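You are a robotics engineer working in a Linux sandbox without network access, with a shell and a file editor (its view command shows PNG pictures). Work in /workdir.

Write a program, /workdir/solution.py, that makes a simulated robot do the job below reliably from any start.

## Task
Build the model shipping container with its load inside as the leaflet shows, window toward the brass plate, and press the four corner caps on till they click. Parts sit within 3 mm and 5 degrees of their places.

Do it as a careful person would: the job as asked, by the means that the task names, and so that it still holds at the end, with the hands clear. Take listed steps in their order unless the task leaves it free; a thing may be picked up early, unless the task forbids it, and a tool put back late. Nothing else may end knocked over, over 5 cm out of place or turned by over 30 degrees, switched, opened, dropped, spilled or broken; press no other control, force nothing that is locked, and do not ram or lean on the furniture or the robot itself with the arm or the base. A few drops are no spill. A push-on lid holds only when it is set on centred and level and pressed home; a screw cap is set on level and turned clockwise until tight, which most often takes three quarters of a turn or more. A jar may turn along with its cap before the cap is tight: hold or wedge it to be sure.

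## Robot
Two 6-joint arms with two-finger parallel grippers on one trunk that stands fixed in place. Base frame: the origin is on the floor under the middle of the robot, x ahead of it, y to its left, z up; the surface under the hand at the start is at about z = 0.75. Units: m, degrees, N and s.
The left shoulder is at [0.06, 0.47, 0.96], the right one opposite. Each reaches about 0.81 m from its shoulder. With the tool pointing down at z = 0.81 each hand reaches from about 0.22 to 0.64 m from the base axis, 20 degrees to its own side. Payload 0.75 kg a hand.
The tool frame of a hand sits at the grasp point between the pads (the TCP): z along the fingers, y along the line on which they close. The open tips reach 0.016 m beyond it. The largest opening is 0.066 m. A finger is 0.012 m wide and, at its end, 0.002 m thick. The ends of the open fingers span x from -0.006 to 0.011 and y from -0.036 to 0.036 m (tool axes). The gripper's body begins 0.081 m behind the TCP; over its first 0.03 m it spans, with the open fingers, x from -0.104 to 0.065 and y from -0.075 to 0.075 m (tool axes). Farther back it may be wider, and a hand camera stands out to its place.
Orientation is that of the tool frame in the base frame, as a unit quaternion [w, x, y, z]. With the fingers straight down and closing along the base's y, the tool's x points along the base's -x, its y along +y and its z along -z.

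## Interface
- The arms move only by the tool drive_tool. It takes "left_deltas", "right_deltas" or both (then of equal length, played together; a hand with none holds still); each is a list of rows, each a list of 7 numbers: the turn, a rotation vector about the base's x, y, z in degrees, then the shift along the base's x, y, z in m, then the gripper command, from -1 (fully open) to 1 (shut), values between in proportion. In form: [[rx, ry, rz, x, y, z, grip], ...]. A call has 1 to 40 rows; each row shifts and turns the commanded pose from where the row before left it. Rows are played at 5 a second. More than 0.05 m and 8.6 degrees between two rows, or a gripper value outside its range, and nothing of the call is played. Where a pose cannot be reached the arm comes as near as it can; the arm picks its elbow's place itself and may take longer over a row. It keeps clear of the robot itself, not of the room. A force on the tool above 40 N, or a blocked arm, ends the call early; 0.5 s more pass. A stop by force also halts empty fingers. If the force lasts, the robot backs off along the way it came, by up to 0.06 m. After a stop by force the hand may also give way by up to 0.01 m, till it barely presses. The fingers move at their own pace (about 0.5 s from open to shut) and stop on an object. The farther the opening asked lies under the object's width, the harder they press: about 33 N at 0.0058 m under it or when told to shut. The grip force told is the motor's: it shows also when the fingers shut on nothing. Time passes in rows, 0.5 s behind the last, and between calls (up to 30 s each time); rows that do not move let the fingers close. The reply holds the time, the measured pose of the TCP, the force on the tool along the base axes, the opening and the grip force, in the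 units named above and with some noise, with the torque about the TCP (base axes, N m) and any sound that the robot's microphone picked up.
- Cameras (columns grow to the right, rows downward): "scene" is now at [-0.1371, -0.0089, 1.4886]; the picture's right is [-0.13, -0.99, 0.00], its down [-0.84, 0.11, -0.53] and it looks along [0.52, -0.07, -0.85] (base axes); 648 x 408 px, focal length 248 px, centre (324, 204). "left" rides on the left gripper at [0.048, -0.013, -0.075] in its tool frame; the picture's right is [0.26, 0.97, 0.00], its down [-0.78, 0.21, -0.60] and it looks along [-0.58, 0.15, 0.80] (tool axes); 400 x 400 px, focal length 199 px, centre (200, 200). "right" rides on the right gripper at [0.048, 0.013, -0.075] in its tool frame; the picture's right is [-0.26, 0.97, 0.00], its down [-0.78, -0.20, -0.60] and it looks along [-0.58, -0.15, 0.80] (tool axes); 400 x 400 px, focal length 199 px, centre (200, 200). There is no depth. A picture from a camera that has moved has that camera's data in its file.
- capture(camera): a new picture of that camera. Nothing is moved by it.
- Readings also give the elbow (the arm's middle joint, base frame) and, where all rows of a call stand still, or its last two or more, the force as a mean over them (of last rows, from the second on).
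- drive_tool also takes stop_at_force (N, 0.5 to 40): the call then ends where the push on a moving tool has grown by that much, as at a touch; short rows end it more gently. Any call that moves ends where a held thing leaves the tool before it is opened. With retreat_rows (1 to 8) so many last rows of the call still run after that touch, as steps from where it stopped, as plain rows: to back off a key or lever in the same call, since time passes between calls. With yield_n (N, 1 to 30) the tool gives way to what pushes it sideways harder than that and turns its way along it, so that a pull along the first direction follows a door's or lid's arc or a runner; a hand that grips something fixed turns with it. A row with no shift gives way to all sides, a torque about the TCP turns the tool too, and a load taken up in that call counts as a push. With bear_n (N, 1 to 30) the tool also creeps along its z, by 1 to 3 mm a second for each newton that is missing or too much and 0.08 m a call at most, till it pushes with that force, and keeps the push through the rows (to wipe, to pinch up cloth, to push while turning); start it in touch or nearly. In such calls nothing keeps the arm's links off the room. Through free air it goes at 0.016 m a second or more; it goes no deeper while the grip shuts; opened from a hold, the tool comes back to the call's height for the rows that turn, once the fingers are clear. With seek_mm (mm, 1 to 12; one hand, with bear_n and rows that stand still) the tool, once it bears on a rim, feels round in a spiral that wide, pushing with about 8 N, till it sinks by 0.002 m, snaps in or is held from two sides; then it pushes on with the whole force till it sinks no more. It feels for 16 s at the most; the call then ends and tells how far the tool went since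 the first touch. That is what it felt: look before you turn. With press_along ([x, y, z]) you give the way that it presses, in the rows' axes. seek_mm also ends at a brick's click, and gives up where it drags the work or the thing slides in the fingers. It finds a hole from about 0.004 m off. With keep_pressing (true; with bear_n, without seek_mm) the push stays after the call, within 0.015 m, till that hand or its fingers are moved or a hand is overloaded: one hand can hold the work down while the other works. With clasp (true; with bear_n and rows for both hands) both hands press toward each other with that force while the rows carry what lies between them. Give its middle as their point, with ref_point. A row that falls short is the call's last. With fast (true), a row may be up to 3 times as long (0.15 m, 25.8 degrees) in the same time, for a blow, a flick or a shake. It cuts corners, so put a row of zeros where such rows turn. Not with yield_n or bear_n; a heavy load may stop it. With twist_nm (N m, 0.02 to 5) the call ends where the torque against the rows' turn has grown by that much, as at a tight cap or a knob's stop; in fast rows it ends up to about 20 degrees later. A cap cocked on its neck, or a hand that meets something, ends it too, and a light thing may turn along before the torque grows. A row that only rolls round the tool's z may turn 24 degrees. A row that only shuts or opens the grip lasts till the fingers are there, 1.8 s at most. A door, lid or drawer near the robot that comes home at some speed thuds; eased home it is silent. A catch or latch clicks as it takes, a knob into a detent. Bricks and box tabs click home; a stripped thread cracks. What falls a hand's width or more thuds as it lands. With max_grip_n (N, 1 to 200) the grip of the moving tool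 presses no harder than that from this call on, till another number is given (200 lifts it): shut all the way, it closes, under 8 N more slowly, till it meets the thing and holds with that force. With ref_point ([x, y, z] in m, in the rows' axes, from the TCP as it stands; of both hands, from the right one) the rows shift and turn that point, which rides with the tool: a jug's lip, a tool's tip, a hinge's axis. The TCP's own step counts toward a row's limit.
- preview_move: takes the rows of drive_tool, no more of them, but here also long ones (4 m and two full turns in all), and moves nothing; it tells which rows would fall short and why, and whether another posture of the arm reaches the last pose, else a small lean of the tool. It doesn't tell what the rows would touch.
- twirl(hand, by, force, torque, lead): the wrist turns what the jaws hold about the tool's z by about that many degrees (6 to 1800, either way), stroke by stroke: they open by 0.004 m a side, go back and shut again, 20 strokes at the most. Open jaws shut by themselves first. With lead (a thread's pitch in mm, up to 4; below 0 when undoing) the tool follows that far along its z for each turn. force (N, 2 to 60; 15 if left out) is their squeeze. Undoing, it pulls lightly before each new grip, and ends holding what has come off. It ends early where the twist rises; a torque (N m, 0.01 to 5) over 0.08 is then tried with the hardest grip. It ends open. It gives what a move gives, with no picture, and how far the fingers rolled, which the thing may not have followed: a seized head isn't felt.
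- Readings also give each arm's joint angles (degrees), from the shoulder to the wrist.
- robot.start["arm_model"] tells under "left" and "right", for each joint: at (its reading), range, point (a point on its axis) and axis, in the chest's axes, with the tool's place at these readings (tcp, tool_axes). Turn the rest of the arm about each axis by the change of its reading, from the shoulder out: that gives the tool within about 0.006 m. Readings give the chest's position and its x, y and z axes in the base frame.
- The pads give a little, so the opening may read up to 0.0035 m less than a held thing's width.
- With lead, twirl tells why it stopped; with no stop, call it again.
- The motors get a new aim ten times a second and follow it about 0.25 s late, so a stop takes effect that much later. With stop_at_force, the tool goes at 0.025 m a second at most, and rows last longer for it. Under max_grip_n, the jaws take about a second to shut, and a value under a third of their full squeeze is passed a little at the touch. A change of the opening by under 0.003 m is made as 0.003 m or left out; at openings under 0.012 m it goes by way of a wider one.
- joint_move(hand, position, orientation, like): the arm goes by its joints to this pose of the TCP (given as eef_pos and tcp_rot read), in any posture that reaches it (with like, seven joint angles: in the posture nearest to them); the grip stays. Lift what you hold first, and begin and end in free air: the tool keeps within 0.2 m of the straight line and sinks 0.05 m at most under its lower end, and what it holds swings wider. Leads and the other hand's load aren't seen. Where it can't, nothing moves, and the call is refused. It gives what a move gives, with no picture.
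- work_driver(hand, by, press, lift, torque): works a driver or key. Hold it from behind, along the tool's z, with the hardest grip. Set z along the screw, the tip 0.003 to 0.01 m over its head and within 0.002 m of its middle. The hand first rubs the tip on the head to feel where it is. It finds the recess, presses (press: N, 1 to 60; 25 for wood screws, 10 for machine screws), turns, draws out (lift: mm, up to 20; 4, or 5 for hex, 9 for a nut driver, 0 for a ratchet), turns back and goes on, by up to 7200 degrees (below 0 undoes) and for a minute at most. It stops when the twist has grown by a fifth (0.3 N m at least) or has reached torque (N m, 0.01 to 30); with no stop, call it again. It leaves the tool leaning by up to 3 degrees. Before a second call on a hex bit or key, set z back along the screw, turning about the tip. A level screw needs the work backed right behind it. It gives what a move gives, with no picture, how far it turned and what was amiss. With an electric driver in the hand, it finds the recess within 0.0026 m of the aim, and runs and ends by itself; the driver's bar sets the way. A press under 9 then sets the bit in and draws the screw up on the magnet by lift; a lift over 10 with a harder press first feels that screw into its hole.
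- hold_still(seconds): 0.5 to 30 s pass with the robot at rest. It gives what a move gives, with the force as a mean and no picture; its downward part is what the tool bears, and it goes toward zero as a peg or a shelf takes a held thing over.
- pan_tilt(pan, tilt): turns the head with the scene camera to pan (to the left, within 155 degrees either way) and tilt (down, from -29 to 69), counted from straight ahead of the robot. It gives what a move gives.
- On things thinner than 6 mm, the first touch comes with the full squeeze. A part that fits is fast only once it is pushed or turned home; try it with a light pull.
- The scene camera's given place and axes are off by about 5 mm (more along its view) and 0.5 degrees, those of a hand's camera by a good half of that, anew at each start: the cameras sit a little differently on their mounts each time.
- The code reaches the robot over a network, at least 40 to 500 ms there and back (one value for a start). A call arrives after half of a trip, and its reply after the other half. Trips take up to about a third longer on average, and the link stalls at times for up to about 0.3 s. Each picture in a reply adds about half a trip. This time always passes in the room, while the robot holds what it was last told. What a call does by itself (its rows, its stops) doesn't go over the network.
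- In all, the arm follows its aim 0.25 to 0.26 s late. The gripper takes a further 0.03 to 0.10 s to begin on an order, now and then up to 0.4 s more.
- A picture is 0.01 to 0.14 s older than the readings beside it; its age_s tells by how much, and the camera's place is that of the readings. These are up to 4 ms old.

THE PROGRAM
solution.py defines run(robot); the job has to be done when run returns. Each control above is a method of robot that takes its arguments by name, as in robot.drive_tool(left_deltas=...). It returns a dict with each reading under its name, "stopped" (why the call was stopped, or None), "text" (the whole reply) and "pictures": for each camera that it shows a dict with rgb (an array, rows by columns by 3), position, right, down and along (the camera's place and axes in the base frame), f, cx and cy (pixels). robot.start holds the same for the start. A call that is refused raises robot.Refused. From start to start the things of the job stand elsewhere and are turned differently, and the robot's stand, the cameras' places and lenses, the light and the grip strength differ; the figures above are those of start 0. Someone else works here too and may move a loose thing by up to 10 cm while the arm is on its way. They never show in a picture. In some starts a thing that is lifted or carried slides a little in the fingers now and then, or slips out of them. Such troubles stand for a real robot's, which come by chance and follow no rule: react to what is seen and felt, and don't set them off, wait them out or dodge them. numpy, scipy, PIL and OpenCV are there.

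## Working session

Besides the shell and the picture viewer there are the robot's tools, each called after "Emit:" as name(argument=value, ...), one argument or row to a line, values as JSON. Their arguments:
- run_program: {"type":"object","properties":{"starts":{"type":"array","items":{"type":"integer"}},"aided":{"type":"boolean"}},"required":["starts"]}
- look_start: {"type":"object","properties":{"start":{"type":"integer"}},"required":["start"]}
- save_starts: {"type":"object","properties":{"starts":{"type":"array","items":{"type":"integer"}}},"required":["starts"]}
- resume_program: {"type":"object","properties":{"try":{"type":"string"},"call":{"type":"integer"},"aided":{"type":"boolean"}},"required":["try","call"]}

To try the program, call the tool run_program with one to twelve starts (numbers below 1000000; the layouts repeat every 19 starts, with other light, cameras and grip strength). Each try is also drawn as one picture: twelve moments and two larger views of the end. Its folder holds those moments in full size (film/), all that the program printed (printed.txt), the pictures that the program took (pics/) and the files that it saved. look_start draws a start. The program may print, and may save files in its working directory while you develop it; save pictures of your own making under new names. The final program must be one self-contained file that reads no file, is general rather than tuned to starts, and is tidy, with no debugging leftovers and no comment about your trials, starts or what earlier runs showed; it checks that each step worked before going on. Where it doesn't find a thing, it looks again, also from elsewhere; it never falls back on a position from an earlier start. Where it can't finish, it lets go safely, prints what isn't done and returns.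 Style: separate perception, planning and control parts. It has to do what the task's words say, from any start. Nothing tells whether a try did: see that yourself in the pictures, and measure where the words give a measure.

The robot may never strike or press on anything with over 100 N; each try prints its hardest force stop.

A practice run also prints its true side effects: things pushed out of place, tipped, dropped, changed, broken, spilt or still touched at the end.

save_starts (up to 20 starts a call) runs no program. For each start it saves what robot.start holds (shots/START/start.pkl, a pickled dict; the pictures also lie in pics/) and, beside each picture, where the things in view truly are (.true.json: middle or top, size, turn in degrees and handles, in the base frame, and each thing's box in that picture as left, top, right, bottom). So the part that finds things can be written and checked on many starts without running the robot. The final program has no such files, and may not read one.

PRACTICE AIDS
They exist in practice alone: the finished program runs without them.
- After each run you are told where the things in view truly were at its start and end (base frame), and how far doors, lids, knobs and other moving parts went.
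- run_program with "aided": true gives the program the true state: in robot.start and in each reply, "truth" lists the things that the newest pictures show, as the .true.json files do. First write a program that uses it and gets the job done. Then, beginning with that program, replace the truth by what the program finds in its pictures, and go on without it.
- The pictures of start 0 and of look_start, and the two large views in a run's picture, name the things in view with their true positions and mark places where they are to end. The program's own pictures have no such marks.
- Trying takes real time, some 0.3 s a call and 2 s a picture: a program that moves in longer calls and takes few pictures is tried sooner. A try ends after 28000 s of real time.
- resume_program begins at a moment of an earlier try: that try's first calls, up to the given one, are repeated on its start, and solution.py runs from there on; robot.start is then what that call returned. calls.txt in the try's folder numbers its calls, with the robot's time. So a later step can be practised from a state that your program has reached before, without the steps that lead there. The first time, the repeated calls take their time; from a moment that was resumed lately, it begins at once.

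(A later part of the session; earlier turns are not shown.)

```bash
cd /workdir; cat src/75_grasp.py src/78_slide.py
```

```text
# ======================================================================================
# Planning: grips, and how a part gets to its place
# ======================================================================================

class Grip:
    """A way to hold a part: closing along its y, leaning about that axis, more or less deep."""

    def __init__(self, kind, lean, shallow):
        matrix = rot(Y * lean) @ DOWN
        self.tool = pose(Z * kind.grip_height - matrix @ (PADS + Z * shallow), matrix)
        self.cost = 0.5 * (min(abs(lean), 50 * DEG) / (25 * DEG)) ** 2 + shallow / (4 * MM)


class Station:
    """A pose where a part is taken up or put down, and the turns of the part that are all the same there.

    depth: how far the part slides in. play: how far it may be off, along its x and y, and still go in.
    """

    def __init__(self, local, turns, depth=0.0, play=(2 * MM, 0.7 * MM)):
        self.local, self.turns, self.depth, self.play = local, turns, depth, np.array(play)
        self.lift = max(depth, 8 * MM) + 16 * MM

    @property
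    def place(self):
        return self.local


class Touch:
    """How a hand meets a part at a station: by which grip, with the part turned how, opened how wide."""

    def __init__(self, hand, grip, turn_about, opening, station):
        self.hand, self.grip, self.turn, self.opening, self.station = hand, grip, turn_about, opening, station

    def tool(self, place):
        return place @ self.turn @ self.grip.tool


def way_up(tools):
    """The direction nearest to straight up in which open fingers pass along a part."""
    up = Z - tools[..., :3, 1] * tools[..., 2:3, 1]
    return up / norm(up, -1)[..., None].clip(1e-6)


class Planner:
    """Finds grips that suit both ends of a move, by way of a free spot if there is none."""

    CLEAR = 40 * MM
    RELAY = 4.0

    def __init__(self, space):
        self.space, self.belief = space, space.belief

    def rate(self, hand, kind, grips, station, skip, roughly=False):
        """The cost of each grip at the station, with the best turn of the part and opening for it."""
        tools = station.place @ station.turns[:, None] @ np.array([grip.tool for grip in grips])
        costs = np.where((tools[..., 2, 2] < -0.55) & (np.abs(tools[..., 2, 1]) < 0.6), 0.0, np.inf)
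        open_ = np.isfinite(costs)
        tools, lifted = tools[open_], tools[open_]
        lifted[:, 2, 3] += station.lift
        joints = hand.joints_for(tools)
        cost = strain(joints) + strain(hand.joints_for(lifted)) + 0.1 * joints[:, 5] ** 2 + 0.3 * (1 + tools[:, 2, 2])
        openings = np.minimum(np.maximum(kind.width + np.array([14, 6]) * MM, (22 * MM, 14 * MM)), WIDEST)
        wide, left = np.zeros(len(tools), int), np.flatnonzero(np.isfinite(cost))
        steps = np.array([0] if roughly else [0, 0.2, 0.5, 1]) * max(station.lift, self.CLEAR)
        passing = np.repeat(tools[left, None], len(steps), 1)
        passing[..., :3, 3] += way_up(tools[left])[:, None] * steps[:, None]
        extras = []
        for opening in openings[int(roughly or isinstance(station, Seat)):]:
            gaps = self.space.gaps(passing.reshape(-1, 4, 4), hand_balls(hand, opening), skip).reshape(-1, len(steps))
            extras.append(np.where(gaps.min(1) > 1 * MM, np.maximum(1 - gaps.min(1) / (5 * MM), 0) * 1.5, np.inf))
        extras = np.array(extras) + np.array([0, 0.7])[:len(extras), None]
        cost[left] += extras.min(0)
        wide[left] = extras.argmin(0) + 2 - len(extras)
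        costs[open_], widths = cost, np.zeros(costs.shape)
        widths[open_] = openings[wide]
        best, each = costs.argmin(0), np.arange(len(grips))
        return costs[best, each], [Touch(hand, grips[index], station.turns[best[index]], widths[best[index], index], station)
                                   for index in each]

    def table(self, thing, grips, station, roughly=False):
        """The costs and touches of all grips of both hands at a station."""
        rated = [self.rate(hand, thing.kind, grips, station, [thing], roughly) for hand in self.belief.hands.values()]
        return np.concatenate([costs for costs, _ in rated]), [touch for _, touches in rated for touch in touches]

    def spots(self, thing, handy):
        """Free level spots to put a part down, well apart from each other; if handy, a few near its own arm."""
        area = Finder.AREA[::7].copy()
        area[:, 2] = ground(self.belief, area)
        reach = min(thing.shape.radius, 45 * MM) + 14 * MM
        ring = np.array([rot(Z * angle)[:, 0] * reach for angle in np.arange(8) * np.pi / 4])
        level = np.all([ground(self.belief, area + step) == area[:, 2] for step in ring], 0)
        area = area[level & (self.belief.table_room(area) > reach + 15 * MM) & (area[:, 0] < 0.58)]
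        room = np.full(len(area), 0.1)
        for body in self.belief.things + self.belief.fixtures:
            if body is not thing and getattr(body, "kind", None) is not BOARD:
                room = np.minimum(room, body.solid.distance(apply(inverse(body.pose), area + Z * 8 * MM)))
        chosen, far = [], np.abs(norm((area - Chain(side_of(thing)).shoulder)[:, :2], 1) - 0.38)
        for index in np.argsort(handy * 0.4 * far - room):
            if room[index] > reach and all(norm(area[index] - other) > 0.06 for other in chosen):
                chosen.append(area[index])
        return chosen[:5 if handy else 24]

    def plan(self, thing, start, goal):
        """The touches at both ends of the next move of a part toward the goal, and the whole cost."""
        kind = thing.kind
        upright = abs(start.place[2, 2]) > 0.7 if len(kind.turns) > (kind.folds or 24) else start.place[2, 2] > 0.7
        leans = np.arange(-42, 43, 7) if upright else np.arange(-175, 181, 5)
        grips = [Grip(kind, lean * DEG, shallow * MM) for lean in leans for shallow in (0, 2.5)[:1 + upright]]
        own = np.tile([grip.cost for grip in grips], 2)
        (first, takes), (last, leaves) = self.table(thing, grips, start), self.table(thing, grips, goal)
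        best = np.argmin(first + own + last)
        direct = (first + own + last)[best]
        if direct < 1.5 * self.RELAY:
            return takes[best], leaves[best], direct
        stations = self.stopovers(thing, upright)
        costs = np.array([self.table(thing, grips, station, True)[0] + extra for station, extra in stations])
        checked = {}
        while len(stations):
            onward = (costs + own + last).min(1) + self.RELAY
            onward = np.minimum(onward, (costs + own + (costs + onward[:, None]).min(0)).min(1) + self.RELAY)
            totals = first + own + costs + onward[:, None]
            index, choice = np.unravel_index(totals.argmin(), totals.shape)
            if totals.min() >= direct:
                break
            if index in checked:
                return takes[choice], checked[index][choice], totals.min()
            exact, checked[index] = self.table(thing, grips, stations[index][0])
            costs[index] = exact + stations[index][1]
        if np.isfinite(direct):
            return takes[best], leaves[best], direct
        raise Trouble(f"no grip brings the {kind.name} to its place")

    def stopovers(self, thing, upright):
        """Stations on free spots, each with an extra cost. A part that is let go askew rights itself."""
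        kind, tipping = thing.kind, np.arctan2(thing.kind.width, thing.kind.height)
        if upright:
            stances, turns, yaws = [(0, 0)], kind.turns, np.arange(0, 360 / (kind.folds or 360), 22.5)
        else:
            rests = [(0, tipping)] + [(np.pi / 2, np.pi / 2 - tipping)] * int(thing.pose[2, 2] < -0.7)
            stances = [(rest + share * limit, abs(share)) for rest, limit in rests for share in (-0.6, -0.4, 0, 0.4, 0.6)]
            turns, yaws = kind.turns[np.abs(kind.turns[:, 1, 1]) > 0.999], np.arange(0, 180, 30)
            stances += [(-angle, extra) for angle, extra in stances[5:]]
        return [(Station(flat_pose(*spot, yaw * DEG) @ kind.resting(rot(Y * angle)), turns), 2 * extra)
                for spot in self.spots(thing, not upright) for yaw in yaws for angle, extra in stances]

    def suits(self, thing, station):
        """Whether the hand that holds a part can bring it to the station as it is held now."""
        hand = thing.parent
        tools = np.array([shifted(station.place, Z * station.lift * share) @ inverse(thing.local) for share in (0, 0.5, 1)])
        gaps = self.space.gaps(tools, hand_balls(hand, hand.opening + 4 * MM), [thing])
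        return np.isfinite(strain(hand.joints_for(tools), 4 * DEG)).all() and gaps.min() > -1 * MM


# ======================================================================================
# Planning: the leaflet, and where the plinth has to stand for it
# ======================================================================================

class Seat(Station):
    """A station on the plinth for one part, in millimetres and degrees.

    guides: the seats whose parts make the recess or the slots for it.
    """

    def __init__(self, plinth, kind, x, y, z, depth, play=(0.9, 0.9), yaw=0, guides=()):
        super().__init__(flat_pose(x * MM, y * MM, z * MM, yaw * DEG), kind.turns, depth * MM, np.array(play) * MM)
        self.plinth, self.kind, self.guides, self.part = plinth, kind, guides, None

    @property
    def place(self):
        """Where the part has to go, given where its guides have come to stand."""
        place = self.local
        if len(self.guides) == 1:
            below = self.guides[0].part.local
            place = flat_pose(*below[:2, 3], place[2, 3], yaw_of(below))
        elif self.guides:
            first, second = (apply(guide.part.local, Z * POST.height + 7 * MM * np.round(
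                unit((self.local - guide.local)[:3, 3]) * 0.7)) for guide in self.guides)
            along = (second - first) * np.sign((second - first) @ place[:3, 0])
            place = flat_pose(*(first + second)[:2] / 2, place[2, 3], np.arctan2(along[1], along[0]))
        return self.plinth.pose @ place

    def takes(self, part):
        """Whether the part sits here, well within what the task allows."""
        error = twist_between(self.plinth.pose @ self.local, part.pose)
        turned = norm(error[:3] if self.kind.folds else error[:2])
        rise = apply(inverse(self.plinth.pose @ self.local) @ part.pose, part.shape.corners) - part.shape.corners
        note("seat", self.kind.name, error / spread(1, 1, 1, 1), rise[:, 2].max() / MM)
        return turned < 4.2 * DEG and norm(error[3:]) < 2.7 * MM and rise[:, 2].max() < 2.7 * MM


def leaflet(plinth):
    """The steps of the leaflet. The plinth's x runs toward the door, and its -y toward the brass plate."""
    seat = functools.partial(Seat, plinth)
    pallets = [seat(PALLET, x, 0, 17.7, 5) for x in (-64, 0, 64)]
    load = [seat(kind, x, 0, 28.7, 5, guides=[pallet])
            for kind, x, pallet in zip((BIN, MARBLE, DRUM), (-64, 0, 64), pallets)]
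    posts = [seat(POST, x, y, 22.7, 99) for x, y in RODS]

    def wall(kind, first, second):
        x, y = np.mean([RODS[first], RODS[second]], 0)
        return seat(kind, x, y, 22.7, 85, (1.1, 0.7), 90 if x else 0, [posts[first], posts[second]])

    return [pallets, load, [seat(BIN, -64, 0, 57.7, 4, guides=load[:1])], posts,
            [wall(SHORT_WALL, 0, 1), wall(LONG_WALL, 1, 3)], [wall(WINDOW, 0, 2), wall(DOOR, 2, 3)],
            [seat(ROOF, 0, 0, 107.7, 14)], [seat(CAP, x, y, 111.7, 10) for x, y in RODS]]


def state_of(plinth):
    return np.array([[*plinth.pose[:2, 3], yaw_of(plinth.pose)]])


def effort(side, seat, states):
    """Roughly what it costs that arm to reach over the seat, for each (x, y, yaw) of the plinth."""
    count, leans = seat.kind.folds or 8, np.arange(0, 43, 7) * DEG
    turns = np.exp(1j * (states[:, 2:] + yaw_of(seat.local) + np.arange(count) * 2 * np.pi / count))
    shoulder = Chain(side).shoulder
    spots = states[:, :2] @ (1, 1j) + np.exp(1j * states[:, 2]) * (seat.local[:2, 3] @ (1, 1j)) - shoulder[:2] @ (1, 1j)
    flat = np.abs(spots[:, None, None] + 0.21 * turns[..., None] * np.sin(leans)).min(1)
    height = TABLE + seat.local[2, 3] + seat.lift + seat.kind.grip_height + 0.21 * np.cos(leans) - shoulder[2]
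    stretch = np.maximum(np.hypot(flat, height) - 0.565, 0) / 0.025
    return np.minimum((0.5 * (leans / (25 * DEG)) ** 2 + 1.2 * stretch ** 2 + 9 * (stretch > 1.1)).min(1), 12)


def side_of(thing):
    return 1 if thing.middle[1] > -0.03 else -1


def pair_up(parts, seats):
    """Which of the parts of one kind should go to which seat, so that each arm has least to stretch."""
    costs = [[effort(side_of(part), seat, state_of(seat.plinth))[0] for seat in seats] for part in parts]
    return [(parts[row], seats[column]) for row, column in zip(*linear_sum_assignment(costs))]


def next_aim(kind, play, misses):
    """The twist from a station's mouth that is likeliest to fit, given those that did not."""
    if not misses:
        return np.zeros(6)
    half = kind.shape.high[:2] * bool(kind.folds)
    guesses = RANDOM.standard_t(3, (1500, 6)) * (0, 0, 0.25 * MM / max(half[0], 25 * MM), 0.6 * MM, 0.6 * MM, 0)

    def fit(aims):
        gaps = np.abs(aims[:, None] - guesses)
        return (gaps[..., 3:5] + gaps[..., 2:3] * half[::-1] < play).all(-1)

    aims = guesses[:300] * (1, 1, 0.5, 1, 1, 1)
    return aims[(fit(aims) @ np.prod(1 - 0.85 * fit(np.array(misses)), 0)).argmax()]


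class Slider:
    """Plans pulls on the rods that bring the plinth to where both arms can work on it."""

    GYRATION = 0.15
    CELL = 4 * MM
    CORNER = np.array([0.1, -0.5])

    def __init__(self, belief, plinth, seats):
        self.belief, self.plinth = belief, plinth
        self.seats = [seat for seat in seats if not seat.part]
        self.loose = [thing for thing in belief.things if thing.parent is None and thing is not plinth]
        cells = np.mgrid[:175, :250].reshape(2, -1).T * self.CELL + self.CORNER
        points = np.c_[cells, np.full(len(cells), TABLE + 8 * MM)]
        room = belief.table_room(points) + 16 * MM
        for body in self.loose + belief.fixtures:
            room = np.minimum(room, body.solid.distance(apply(inverse(body.pose), points)))
        self.room = room.reshape(175, 250)
        rim = PLINTH.shape.marks[PLINTH.shape.marks[:, 0, 2] < MM, 0]
        self.outline = rim[np.r_[::8, np.argsort(-norm(rim, 1))[:8]], :2] @ (1, 1j)

    def clearance(self, states):
        points = (states[:, :2] - self.CORNER) @ (1, 1j) + np.exp(1j * states[:, 2]) * self.outline[:, None]
        cells = np.int32(np.array([points.real, points.imag]) / self.CELL + 0.5)
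        return self.room[cells[0].clip(0, 174), cells[1].clip(0, 249)].min(0)

    def cost(self, states):
        """The effort of all that is left to build, each part being set by the arm on whose side it lies."""
        total = 0
        for kind in PARTS:
            seats = [seat for seat in self.seats if seat.kind is kind]
            if seats:
                left, right = (np.array([effort(side, seat, states) for seat in seats]) for side in (1, -1))
                relay = 12 if kind in WALLS else Planner.RELAY
                left, right = np.minimum(left, right + relay), np.minimum(right, left + relay)
                count = sum(side_of(thing) > 0 for thing in self.loose if thing.kind is kind)
                total = total + right.sum(0) + np.sort(left - right, 0)[:count].sum(0)
        return total

    @classmethod
    def dragged(cls, states, rods, shifts):
        """The states after short pulls on a rod; rods and shifts are complex numbers."""
        arms = np.exp(1j * states[:, 2]) * rods
        yaws = states[:, 2] + (arms.conj() * shifts).imag / (cls.GYRATION ** 2 + np.abs(arms) ** 2)
        middles = states[:, :2] @ (1, 1j) + arms + shifts - np.exp(1j * yaws) * rods
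        return np.c_[middles.real, middles.imag, yaws]

    def plan(self):
        """First pulls (rod, shift) of the best ways found, the best first; none if the plinth stands well."""
        states = state_of(self.plinth)
        pulls = np.array([(complex(x, y) * MM, length * np.exp(1j * angle)) for x, y in RODS
                          for angle in np.arange(16) * np.pi / 8 for length in (0.025, 0.05, 0.08, 0.12)])
        bar, least = self.cost(states)[0], min(self.clearance(states)[0] - MM, 9 * MM)
        spent, firsts, found = np.zeros(1), None, []
        for _ in range(4):
            before, pull = np.divmod(np.arange(len(states) * len(pulls)), len(pulls))
            states, (rods, shifts) = states[before], pulls[pull].T
            start = states[:, :2] @ (1, 1j) + np.exp(1j * states[:, 2]) * rods
            good = np.any([np.maximum(np.abs(start - shoulder), np.abs(start + shifts - shoulder)) < 0.62
                           for shoulder in (0.06 + 0.47j, 0.06 - 0.47j)], 0)
            for _ in range(6):
                states = self.dragged(states, rods, shifts / 6)
                good[good] = self.clearance(states[good]) > least
            spent = spent[before] + 0.8 + 6 * np.abs(shifts)
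            firsts = pull if firsts is None else firsts[before]
            order = np.flatnonzero(good)[np.argsort(spent[good], kind="stable")]
            order = order[np.unique(np.round(states[order] / (0.012, 0.015, 5 * DEG)), axis=0, return_index=True)[1]]
            if not len(order):
                break
            totals = self.cost(states[order]) + spent[order]
            found += [(total, first, state) for total, first, state in zip(totals, firsts[order], states[order]) if total < bar - 0.3]
            kept = order[np.argsort(totals)[:40]]
            states, spent, firsts = states[kept], spent[kept], firsts[kept]
        found.sort(key=lambda item: item[0])
        note("slide", bar, found[:1])
        return [pulls[first] for first in dict.fromkeys(item[1] for item in found)][:10]

    def course(self, rod, shift):
        """The poses of a rod's foot during a pull on it."""
        states, count = [state_of(self.plinth)], int(abs(shift) / (4 * MM))
        for _ in range(count):
            states.append(self.dragged(states[-1], rod, shift / count))
        return [flat_pose(x, y, self.plinth.pose[2, 3], yaw) @ pose((rod.real, rod.imag, 0))
                for x, y, yaw in np.vstack(states)]

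    def choose(self, planner):
        """The touch, the rod and its course for the best pull that a hand can make, or None."""
        grips = [Grip(ROD, lean * DEG, 0) for lean in range(-35, 36, 7)]
        for rod, shift in self.plan():
            course, options = self.course(rod, shift), []
            for hand, turn_about in itertools.product(self.belief.hands.values(), ROD.turns):
                first, touches = planner.rate(hand, ROD, grips, Station(course[0], turn_about[None], 70 * MM), [])
                costs = first + [grip.cost for grip in grips]
                for place in course[len(course) // 2], course[-1]:
                    station = Station(place, turn_about[None], 70 * MM)
                    costs = costs + planner.rate(hand, ROD, grips, station, [self.plinth])[0] / 2
                options += zip(costs, touches)
            cost, touch = min(options, key=lambda option: option[0])
            if np.isfinite(cost):
                return touch, rod, course
        return None
```

```bash
cd /workdir; cat src/80_move.py src/85_scout.py
```

```text
# ======================================================================================
# Control: the link to the robot, and moving one arm
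# ======================================================================================

class Link:
    """Calls the robot and hands its readings on to the belief."""

    def __init__(self, robot, belief):
        self.robot, self.belief, self.clicks = robot, belief, 0
        self.lenses, self.offsets = dict(robot.start["pictures"]), {name: [] for name in SIDES}
        self.read(robot.start)

    def call(self, control, **arguments):
        try:
            reply = getattr(self.robot, control)(**arguments)
        except self.robot.Refused as refusal:
            raise Trouble(f"{control} was refused ({refusal})") from None
        self.clicks += any(sound in reply["text"] for sound in ("click", "snap"))
        if "left_eef_pos" in reply:
            self.read(reply)
        return reply

    def read(self, reply):
        for name, hand in self.belief.hands.items():
            matrix = Rotation.from_quat(np.roll(reply[f"{name}_tcp_rot"], -1)).as_matrix()
            joints = np.delete(reply[f"{name}_joint angles"], 2) * DEG
            joints = hand.parent.chain.fit(joints, pose(reply[f"{name}_eef_pos"], matrix))
            self.belief.read(hand, joints, reply[f"{name}_gripper_width"])

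    def capture(self, name):
        """A picture. A hand camera's place tells whether the arm has crept since its last reading."""
        data = self.lenses[name] = self.call("capture", camera=name)["pictures"][name]
        if name in SIDES:
            hand, tool = self.belief.hands[name], camera_pose(data) @ inverse(CAMERA_MOUNT[name])
            read = hand.parent.chain.tool(hand.parent.joints)
            self.offsets[name].append(np.r_[twist_between(tool, read)[:3], (read - tool)[:3, 3]])
            offset = np.median(self.offsets[name], 0)
            tool = shifted(tool @ turn(offset[:3]), offset[3:])
            self.belief.read(hand, hand.parent.chain.solve(tool), hand.opening)
        return data


def eased(rows):
    """Shares of a way that takes so many rows at full speed, with a gentle start and end."""
    count = np.arange(int(np.ceil(rows)) + 2) + 0.5
    speeds = np.minimum(np.minimum(count, count[::-1]) / 2, 1)
    return np.cumsum(speeds) / speeds.sum()


class Arm:
    """Moves one arm. A joint stays off its command by a lag that depends on which way it turns.

    LAGS holds these for both ways, and SAGS what gravity adds to them for each metre of lever.
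    """

    LAGS = np.array([[-0.15, -0.27, 0.03, -0.14, -0.13, -0.18], [0.12, 0, 0.73, 0.2, 0.3, 0.13]]) * DEG
    SAGS = np.array([[0, 1.36, 0, 2.9, 1.3, 0], [0, 4.1, 0, 2.9, 1.3, 0]]) * DEG
    SCATTER = np.array([0.08, 0.14, 0.17, 0.11, 0.15, 0.13]) * DEG
    STIFFNESS = np.array([58, 260, 240, 80, 90, 9])
    CHOICES = np.array(list(itertools.product((0, 1), repeat=6))[1:])

    def __init__(self, link, space, hand):
        self.link, self.space, self.hand, self.chain = link, space, hand, hand.parent.chain
        self.learnt, self.aim, self.sent, self.grip = np.zeros((2, 6)), None, None, -1.0
        self.home = self.chain.solve(pose((0.36, 0.5 * self.chain.side, 1.05), DOWN))

    @property
    def joints(self):
        return self.hand.parent.joints

    def band(self, joints):
        """The command under which the joints rest at these angles, and by how much it can vary."""
        tool, points, axes = self.chain.forward(joints)
        levers = np.cross(np.repeat([points[3], tool[:3, 3]], 3, 0) - points, axes)[:, 2]
        forward, backward = self.LAGS + self.SAGS * levers + self.learnt
        return joints - (backward + forward) / 2, (backward - forward) / 2

    def jump(self, joints):
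        """Goes by the robot's own joint move, after which the command is known exactly."""
        self.aim = self.band(joints)[0]
        self.sent = self.chain.tool(self.aim)
        self.link.call("joint_move", hand=self.hand.name, position=self.sent[:3, 3].tolist(),
                       orientation=np.roll(Rotation.from_matrix(self.sent[:3, :3]).as_quat(), 1).tolist(),
                       like=np.insert(self.aim / DEG, 2, 0).tolist())

    def rows_to(self, start, end):
        """Rows are taken in rounded numbers, so each makes up for what the last one left."""
        tool = self.chain.tool(end)
        turned, shift = (rot_vector(tool @ inverse(self.sent)) / DEG).round(2), (tool - self.sent)[:3, 3].round(4)
        if norm(turned) < 8.4 and norm(shift) < 0.049:
            self.sent = pose(self.sent[:3, 3] + shift, rot(turned * DEG) @ self.sent[:3, :3])
            return [np.r_[turned, shift, self.grip].tolist()]
        return self.rows_to(start, (start + end) / 2) + self.rows_to((start + end) / 2, end)

    def command(self, aims):
        """Plays commanded joint angles, one to a row."""
        rows = [row for start, end in zip([self.aim, *aims], aims) for row in self.rows_to(start, end)]
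        self.aim = aims[-1]
        for first in range(0, len(rows), 40):
            stop = self.link.call("drive_tool", **{f"{self.hand.name}_deltas": rows[first:first + 40]})["stopped"]
            if stop:
                with contextlib.suppress(Trouble):
                    self.jump(self.joints)
                raise Trouble(f"the {self.hand.name} arm was stopped ({stop})")

    def bend(self, force):
        """How far the commands must lead the joints for the tool to exert that force."""
        return force @ self.chain.jacobian(self.joints)[3:] / self.STIFFNESS

    def follow(self, path, force=None, relax=True):
        """Takes the joints along a path. Give a force (or zeros) wherever the tool may touch something."""
        steps = np.diff([self.joints, *path], axis=0)
        ways = np.clip(steps / (0.004 * DEG), -1, 1) * (np.abs(steps).sum(0) > 0.02 * DEG)
        rests, halves = np.swapaxes([self.band(joints) for joints in (self.joints, *path)], 0, 1)
        leads = ways * halves[1:] + (0 if force is None else self.bend(force))
        aims = rests[1:] + leads
        self.command([rests[0] + 0.7 * leads[0], *aims, aims[-1], aims[-1]] + [rests[-1]] * relax)
        if force is None:
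            way = ways[-1] * (np.abs(steps[-3:].sum(0)) > 0.08 * DEG)
            error = np.clip(self.joints - path[-1], -0.4 * DEG, 0.4 * DEG)
            self.learnt = 0.97 * self.learnt + (0.12 * np.abs(way) + 0.06 * np.array([way, -way])) * error

    def relax(self):
        self.command([self.band(self.joints)[0]] * 2)

    def travel(self, goal):
        """Goes to these joint angles, around whatever is in the way."""
        path = [self.joints]
        for stop in self.space.route(self.hand, goal):
            tools = [self.chain.tool(joints) for joints in np.linspace(path[-1], stop, 5)]
            twists = np.array([twist_between(first, second) for first, second in zip(tools, tools[1:])])
            rows = 4 * max(norm(twists[:, :3], 1).max() / (7.5 * DEG), norm(twists[:, 3:], 1).max() / (40 * MM))
            if rows > 0.02:
                path += list(path[-1] + eased(rows)[:, None] * (stop - path[-1]))
        if len(path) > 1:
            self.follow(np.array(path[1:]))

    def park(self):
        if norm(self.joints - self.home) > 8 * DEG:
            self.travel(self.home)

    def line(self, tool, stride):
        start = self.hand.pose
        twist = twist_between(start, tool)
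        shares = eased(max(norm(twist[3:]) / stride, norm(twist[:3]) / (4 * DEG)))
        path = self.hand.joints_for(np.array([nudge(start, twist * share) for share in shares]))
        if not np.isfinite(strain(path, 6 * DEG)).all():
            raise Trouble(f"the {self.hand.name} arm does not reach")
        return path

    def straight(self, tool, stride=12 * MM, force=None):
        self.follow(self.line(tool, stride), force)

    def trim(self, goal, local, tolerances, force=None):
        """One small move of a frame that rides on the tool, by those joints whose scatter is worth it."""
        now = self.hand.pose @ local
        error = twist_between(now, goal) / tolerances
        rows = adjoint(inverse(pose(now[:3, 3] - self.hand.pose[:3, 3], now[:3, :3]))) @ self.chain.jacobian(self.joints)
        rows = rows / tolerances[:, None] * self.CHOICES[:, None]
        across = rows.transpose(0, 2, 1)
        steps = np.linalg.solve(across @ rows + np.eye(6) / (3 * DEG) ** 2, (across @ error)[..., None])
        costs = ((error - (rows @ steps)[..., 0]) ** 2).sum(1) + ((rows * self.SCATTER) ** 2).sum((1, 2))
        self.follow(self.joints + steps[costs.argmin()].T, force)

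    def settle(self, goal, local, tolerances, tries):
        """Brings a frame that rides on the tool within the tolerances of the goal, if so many moves do it."""
        for _ in range(tries):
            error = np.abs(twist_between(self.hand.pose @ local, goal))
            if (error < tolerances).all():
                break
            if norm(error[3:]) > 5 * MM or norm(error[:3]) > 2.5 * DEG:
                self.straight(goal @ inverse(local), 8 * MM)
            else:
                self.trim(goal, local, tolerances)
        note("settled", _, twist_between(goal, self.hand.pose @ local) / spread(1, 1, 1, 1))

    def swung(self, joints, local, drop):
        """The joints after the shoulder alone, which adds no scatter sideways, has lowered a frame on the tool."""
        point = (self.hand.pose_at(joints) @ local)[:3, 3]
        rate = np.cross(self.chain.forward(joints)[2][1], point - self.chain.shoulder)[2]
        return joints - np.eye(6)[1] * drop / rate

    def swing(self, local, drop, force=None):
        self.follow(np.linspace(self.joints, self.swung(self.joints, local, drop), 4)[1:], force)

    def drag(self, tools):
        """Follows the tool poses against a drag, which it learns on the way."""
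        force = 6 * unit((tools[-1] - tools[0])[:3, 3])
        for part in np.array_split(self.hand.joints_for(np.array(tools[1:] + tools[-1:] * 4)), len(tools) // 4 + 1):
            self.follow(part, force, relax=False)
            rows = self.chain.jacobian(self.joints)[3:] / np.sqrt(self.STIFFNESS)
            behind = (self.chain.tool(part[-1]) - self.chain.tool(self.joints))[:3, 3]
            force = force + 0.6 * np.linalg.solve(rows @ rows.T, behind)
            note("drag", behind / MM, force)
            if norm(force) > 26:
                break
        self.relax()

    def open(self, width):
        if abs(self.hand.opening - width) > 1.5 * MM or self.grip == 1:
            self.grip = max(1 - 2 * float(width) / WIDEST, -1.0)
            self.command([self.aim] * 2)

    def shut(self):
        self.grip = 1.0
        self.command([self.aim] * 3)

    def holds(self, kind):
        return max(kind.width - 4.5 * MM, kind.width / 2) < self.hand.opening < kind.width + 2 * MM


# ======================================================================================
# Control: looking
# ======================================================================================

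class Scout:
    """Moves the cameras to where they tell most, and keeps track of the things."""

    PATCH = np.mgrid[-0.06:0.07:0.03, -0.06:0.07:0.03, 0:0.05:0.04].reshape(3, -1).T
    SLIP = np.array([0.5 * DEG, 7 * DEG, 0.5 * DEG, 4 * MM, 0.2 * MM, 4 * MM])

    def __init__(self, link, space, arms):
        self.link, self.space, self.arms, self.belief = link, space, arms, space.belief
        self.sight = Sight(self.belief)
        self.finder, self.viewer, self.plinth, self.brass = Finder(self.sight), Viewer(space), None, 0
        self.head_angles = [(0, 55), (-12, 50), (12, 50)]

    def hand_for(self, point):
        return self.belief.hands["left" if point[1] > -0.03 else "right"]

    def snap(self, hand):
        return self.sight.picture(self.link.capture(hand.name), hand)

    def view(self, hand, target, points, distances, **wishes):
        """A picture from the best place to see the points from."""
        if not self.belief.held(self.belief.other(hand)):
            self.arms[self.belief.other(hand)].park()
        sample = Picture(self.link.lenses[hand.name], hand.camera, hand)
        self.arms[hand].travel(self.viewer.choose(sample, target, points, distances, **wishes))
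        return self.snap(hand)

    def shows(self, picture, thing, things=None, least=0):
        """Absorbs the picture, and tells whether the thing was in it, with at least so many points."""
        trace = self.sight.observe(picture, things).get(thing)
        return trace is not None and trace.fit >= self.sight.bar and len(trace.points) >= least

    @contextlib.contextmanager
    def keeping_high(self):
        """Keeps the hands above the height of any part, for as long as one may be anywhere."""
        self.space.zones.append(UNSEEN)
        try:
            yield
        finally:
            self.space.zones.remove(UNSEEN)

    def overview(self):
        """A picture of the whole table, each from a slightly different angle."""
        for arm in self.arms.values():
            arm.park()
        pan, tilt = self.head_angles.pop(0)
        self.head_angles.append((pan, tilt))
        self.link.call("pan_tilt", pan=pan, tilt=tilt)
        return self.sight.picture(self.link.capture("scene"))

    def view_plinth(self, hand, **wishes):
        """A picture of the whole plinth, or None. If that is not about where it was, it is searched for."""
        before, points = self.plinth.pose, apply(self.plinth.pose, PLINTH.sketches[60][0][:, 0])
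        with self.keeping_high():
            picture = self.view(hand, apply(before, Z * 30 * MM), points, (0.19, 0.23), **wishes)
        for look in (None, lambda: picture, self.overview):
            if look:
                place = min(self.finder.plinth(look()) @ PLINTH.turns, key=lambda place: norm(place - before))
                self.belief.put(self.plinth, None, place, spread(0.03, 3, 10, 0.3))
            with self.sight.being_strict():
                if self.shows(picture, self.plinth, [self.plinth], 150):
                    self.brass += self.finder.brass_side(self.plinth, picture)
                    return picture
        return None

    def locate_plinth(self, hand):
        """Measures the plinth anew, by that hand's camera unless it holds something."""
        hand = self.belief.other(hand) if self.belief.held(hand) else hand
        self.arms[self.belief.other(hand)].park()
        self.belief.loosen(self.plinth, spread(0, 1, 2, 0))
        for roll in 0, 60, -60, 0:
            picture = self.view_plinth(hand, near=np.eye(6)[5] * roll * DEG if roll else None)
            if picture:
                self.sight.observe(picture, [thing for thing in self.belief.things if thing is not self.plinth])
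                return
        raise Trouble("the plinth is not to be made out")

    def calibrate(self, hand):
        """Looks at the plinth with the wrist turned in several ways, which tells the errors of the arm."""
        pictures = []
        for forearm, roll in [(0, 0), (-35, -70), (35, -30), (35, 90), (-35, 40)] * 2:
            picture = self.view_plinth(hand, earlier=pictures, near=np.array([0, 0, 0, forearm, 0, roll]) * DEG)
            pictures += [picture] if picture else []
            if len(pictures) == 5:
                return pictures
        raise Trouble(f"the {hand.name} camera does not make out the plinth")

    def sweep(self, spots, earlier=()):
        """Pictures of the table around the spots, as far as they can be had."""
        pictures = []
        for spot in spots:
            with contextlib.suppress(Trouble), self.keeping_high():
                pictures.append(self.view(self.hand_for(spot), spot, spot + self.PATCH, (0.16, 0.2),
                                          earlier=[*earlier, *pictures]))
                self.sight.observe(pictures[-1])
        return pictures

    def survey(self):
        """Finds the plinth, calibrates both arms on it, and finds the boards and the parts."""
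        for arm in self.arms.values():
            arm.jump(arm.home)
        pictures = [self.overview()]
        self.plinth = self.belief.add(PLINTH, self.finder.plinth(pictures[0]), spread(0.03, 1.5, 8, 0.3))
        self.sight.observe(pictures[0])
        centre = self.plinth.middle
        self.space.zones.append(Fixture(LEAFLET, pose((centre[0] - 0.04, centre[1], TABLE))))
        for name, side in SIDES.items():
            pictures += self.calibrate(self.belief.hands[name])
            steps = np.array([(-7, -9), (7, -9), (7, 0), (7, 8), (-7, 8), (-7, 0)]) * (0.01, 0.01 * side)
            pictures += self.sweep(self.finder.wood_middle(pictures[0], centre, side) + np.c_[steps, [30 * MM] * 6])
        self.face_brass_plate()
        self.find_all(pictures, centre)

    def face_brass_plate(self):
        """Turns the plinth's frame so that the brass plate is on its -y side."""
        for hand, side in itertools.product(self.arms, (-1, 1)):
            if abs(self.brass) < 1.5:
                face = apply(self.plinth.pose, np.array([(x, 67 * side, 6) for x in range(-100, 101, 20)]) * MM)
                with contextlib.suppress(Trouble), self.keeping_high():
                    picture = self.view(hand, face[5], face, (0.16, 0.2, 0.24), facing=self.plinth.pose[:3, 1])
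                    self.track_plinth(picture, None)
                    self.brass += self.finder.brass_side(self.plinth, picture)
        note("brass", self.brass)
        if abs(self.brass) < 1.5:
            raise Trouble("the brass plate is nowhere to be seen")
        if self.brass > 0:
            self.belief.reframe(self.plinth, PLINTH.turns[1])

    def find_all(self, pictures, centre):
        area = Finder.AREA[::3]
        for side in SIDES.values():
            near = (np.abs(area[:, :2] - centre[:2] - (-0.04, 0.3 * side)) < (0.13, 0.14)).all(1)
            self.finder.find(pictures, BOARD, 1, area[near])
        for kind in PARTS:
            self.finder.find(pictures, kind, kind.count)
        self.finder.outline_table(pictures)
        for kind in PARTS:
            while len(self.belief.all(kind)) < kind.count and self.search(kind):
                pass
        self.belief.fixtures += [Fixture(wall.kind.rack, wall.pose) for wall in self.belief.things if wall.kind in WALLS]

    def search(self, kind, near=None):
        """Looks for one more thing of that kind: around the point given as near, and then all over the table."""
        rounds = [np.array([(x, y * side, TABLE + 20 * MM) for x, y in spots]) + self.plinth.middle * Y
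                  for spots in ([(0.32, 0.15), (0.46, 0.17), (0.58, 0.2), (0.45, 0.32)],
                                [(0.3, 0.3), (0.33, 0.45), (0.5, 0.46), (0.58, 0.35), (0.55, 0.05), (0.28, 0.05)])
                  for side in (1, -1)]
        if near is not None:
            steps = np.array([(-4, 0, 0), (3, 5, 0), (3, -5, 0)]) * 0.01
            rounds.insert(0, np.r_[near[:2], TABLE + 20 * MM] + steps)
        for spots in rounds:
            pictures = self.sweep(spots)
            area = Finder.AREA[cKDTree(spots).query(Finder.AREA)[0] < 0.15]
            for thing in self.finder.find(pictures, kind, 1, area) if pictures else ():
                return thing
        return None

    def refind(self, thing):
        """Finds a loose part anew: first from close by, and if it is not there, farther and farther around."""
        kind, middle, pictures = thing.kind, thing.middle, []
        points = apply(thing.pose, kind.sketches[60][0][:, 0])
        distances = np.array([0.07, 0.1]) + kind.shape.radius
        for facing in (thing.pose[:3, 2], None):
            with contextlib.suppress(Trouble):
                pictures.append(self.view(self.hand_for(middle), middle, points, distances, earlier=pictures, facing=facing))
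                self.sight.observe(pictures[-1], [other for other in self.belief.things if other is not thing])
        self.belief.remove(thing)
        area = Finder.AREA[norm((Finder.AREA - middle)[:, :2], 1) < 0.12]
        found = self.finder.find(pictures, kind, 1, area) if pictures else []
        return found[0] if found else self.search(kind, middle)

    def confirm(self, thing, hand):
        """Measures a part that is about to be taken. False if it is not about where it was."""
        picture, tipped = self.snap(hand), tilt_of(thing.pose) > 4 * DEG or thing.kind in WALLS
        self.belief.loosen(thing, spread(2 * tipped, 3, 3, 1 * tipped), pose(thing.middle))
        seen = self.shows(picture, thing)
        if seen and thing.parent is None:
            self.finder.settle(thing, [picture])
        return seen

    def track_plinth(self, picture, things):
        """Absorbs a picture of the model, which may have been pushed a little, or moved."""
        for sigmas in spread(0, 0.1, 0.25, 0), spread(0, 2, 5, 0):
            self.belief.loosen(self.plinth, sigmas)
            traces = self.sight.observe(picture, things)
            model = [(trace.fit, len(trace.points)) for thing, trace in traces.items() if self.plinth in (thing, thing.parent)]
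            if sum(size * (fit - Sight.GOOD) for fit, size in model) >= 0:
                return traces
        raise Moved("the model has been moved")

    def watch(self, thing, hand):
        """Measures a held part, which may have slid in the fingers, and the model, by that hand's camera."""
        picture, pads = self.snap(hand), thing.parent.pose @ pose(PADS)
        self.track_plinth(picture, [other for other in self.belief.things if other is not thing])
        if self.sight.has_moved(picture, thing, self.SLIP, pads):
            self.belief.loosen(thing, self.SLIP, pads)
        return self.shows(picture, thing, [thing])

    def post_lookout(self, thing):
        """Puts the free hand where its camera sees the lower corners of a held part. False if it cannot."""
        marks = thing.shape.marks[:, 0]
        points = marks[(marks[:, 2] < 8 * MM) & (np.abs(marks[:, 0]) > thing.shape.high[0] - 15 * MM)]
        points = apply(shifted(thing.pose, -8 * MM * Z), points[::len(points) // 40 + 1])
        hand = self.belief.other(thing.parent)
        sample = Picture(self.link.lenses[hand.name], hand.camera, hand)
        try:
            self.arms[hand].travel(self.viewer.choose(sample, points.mean(0), points, (0.09, 0.13, 0.17, 0.22)))
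        except Trouble:
            return False
        return True
```

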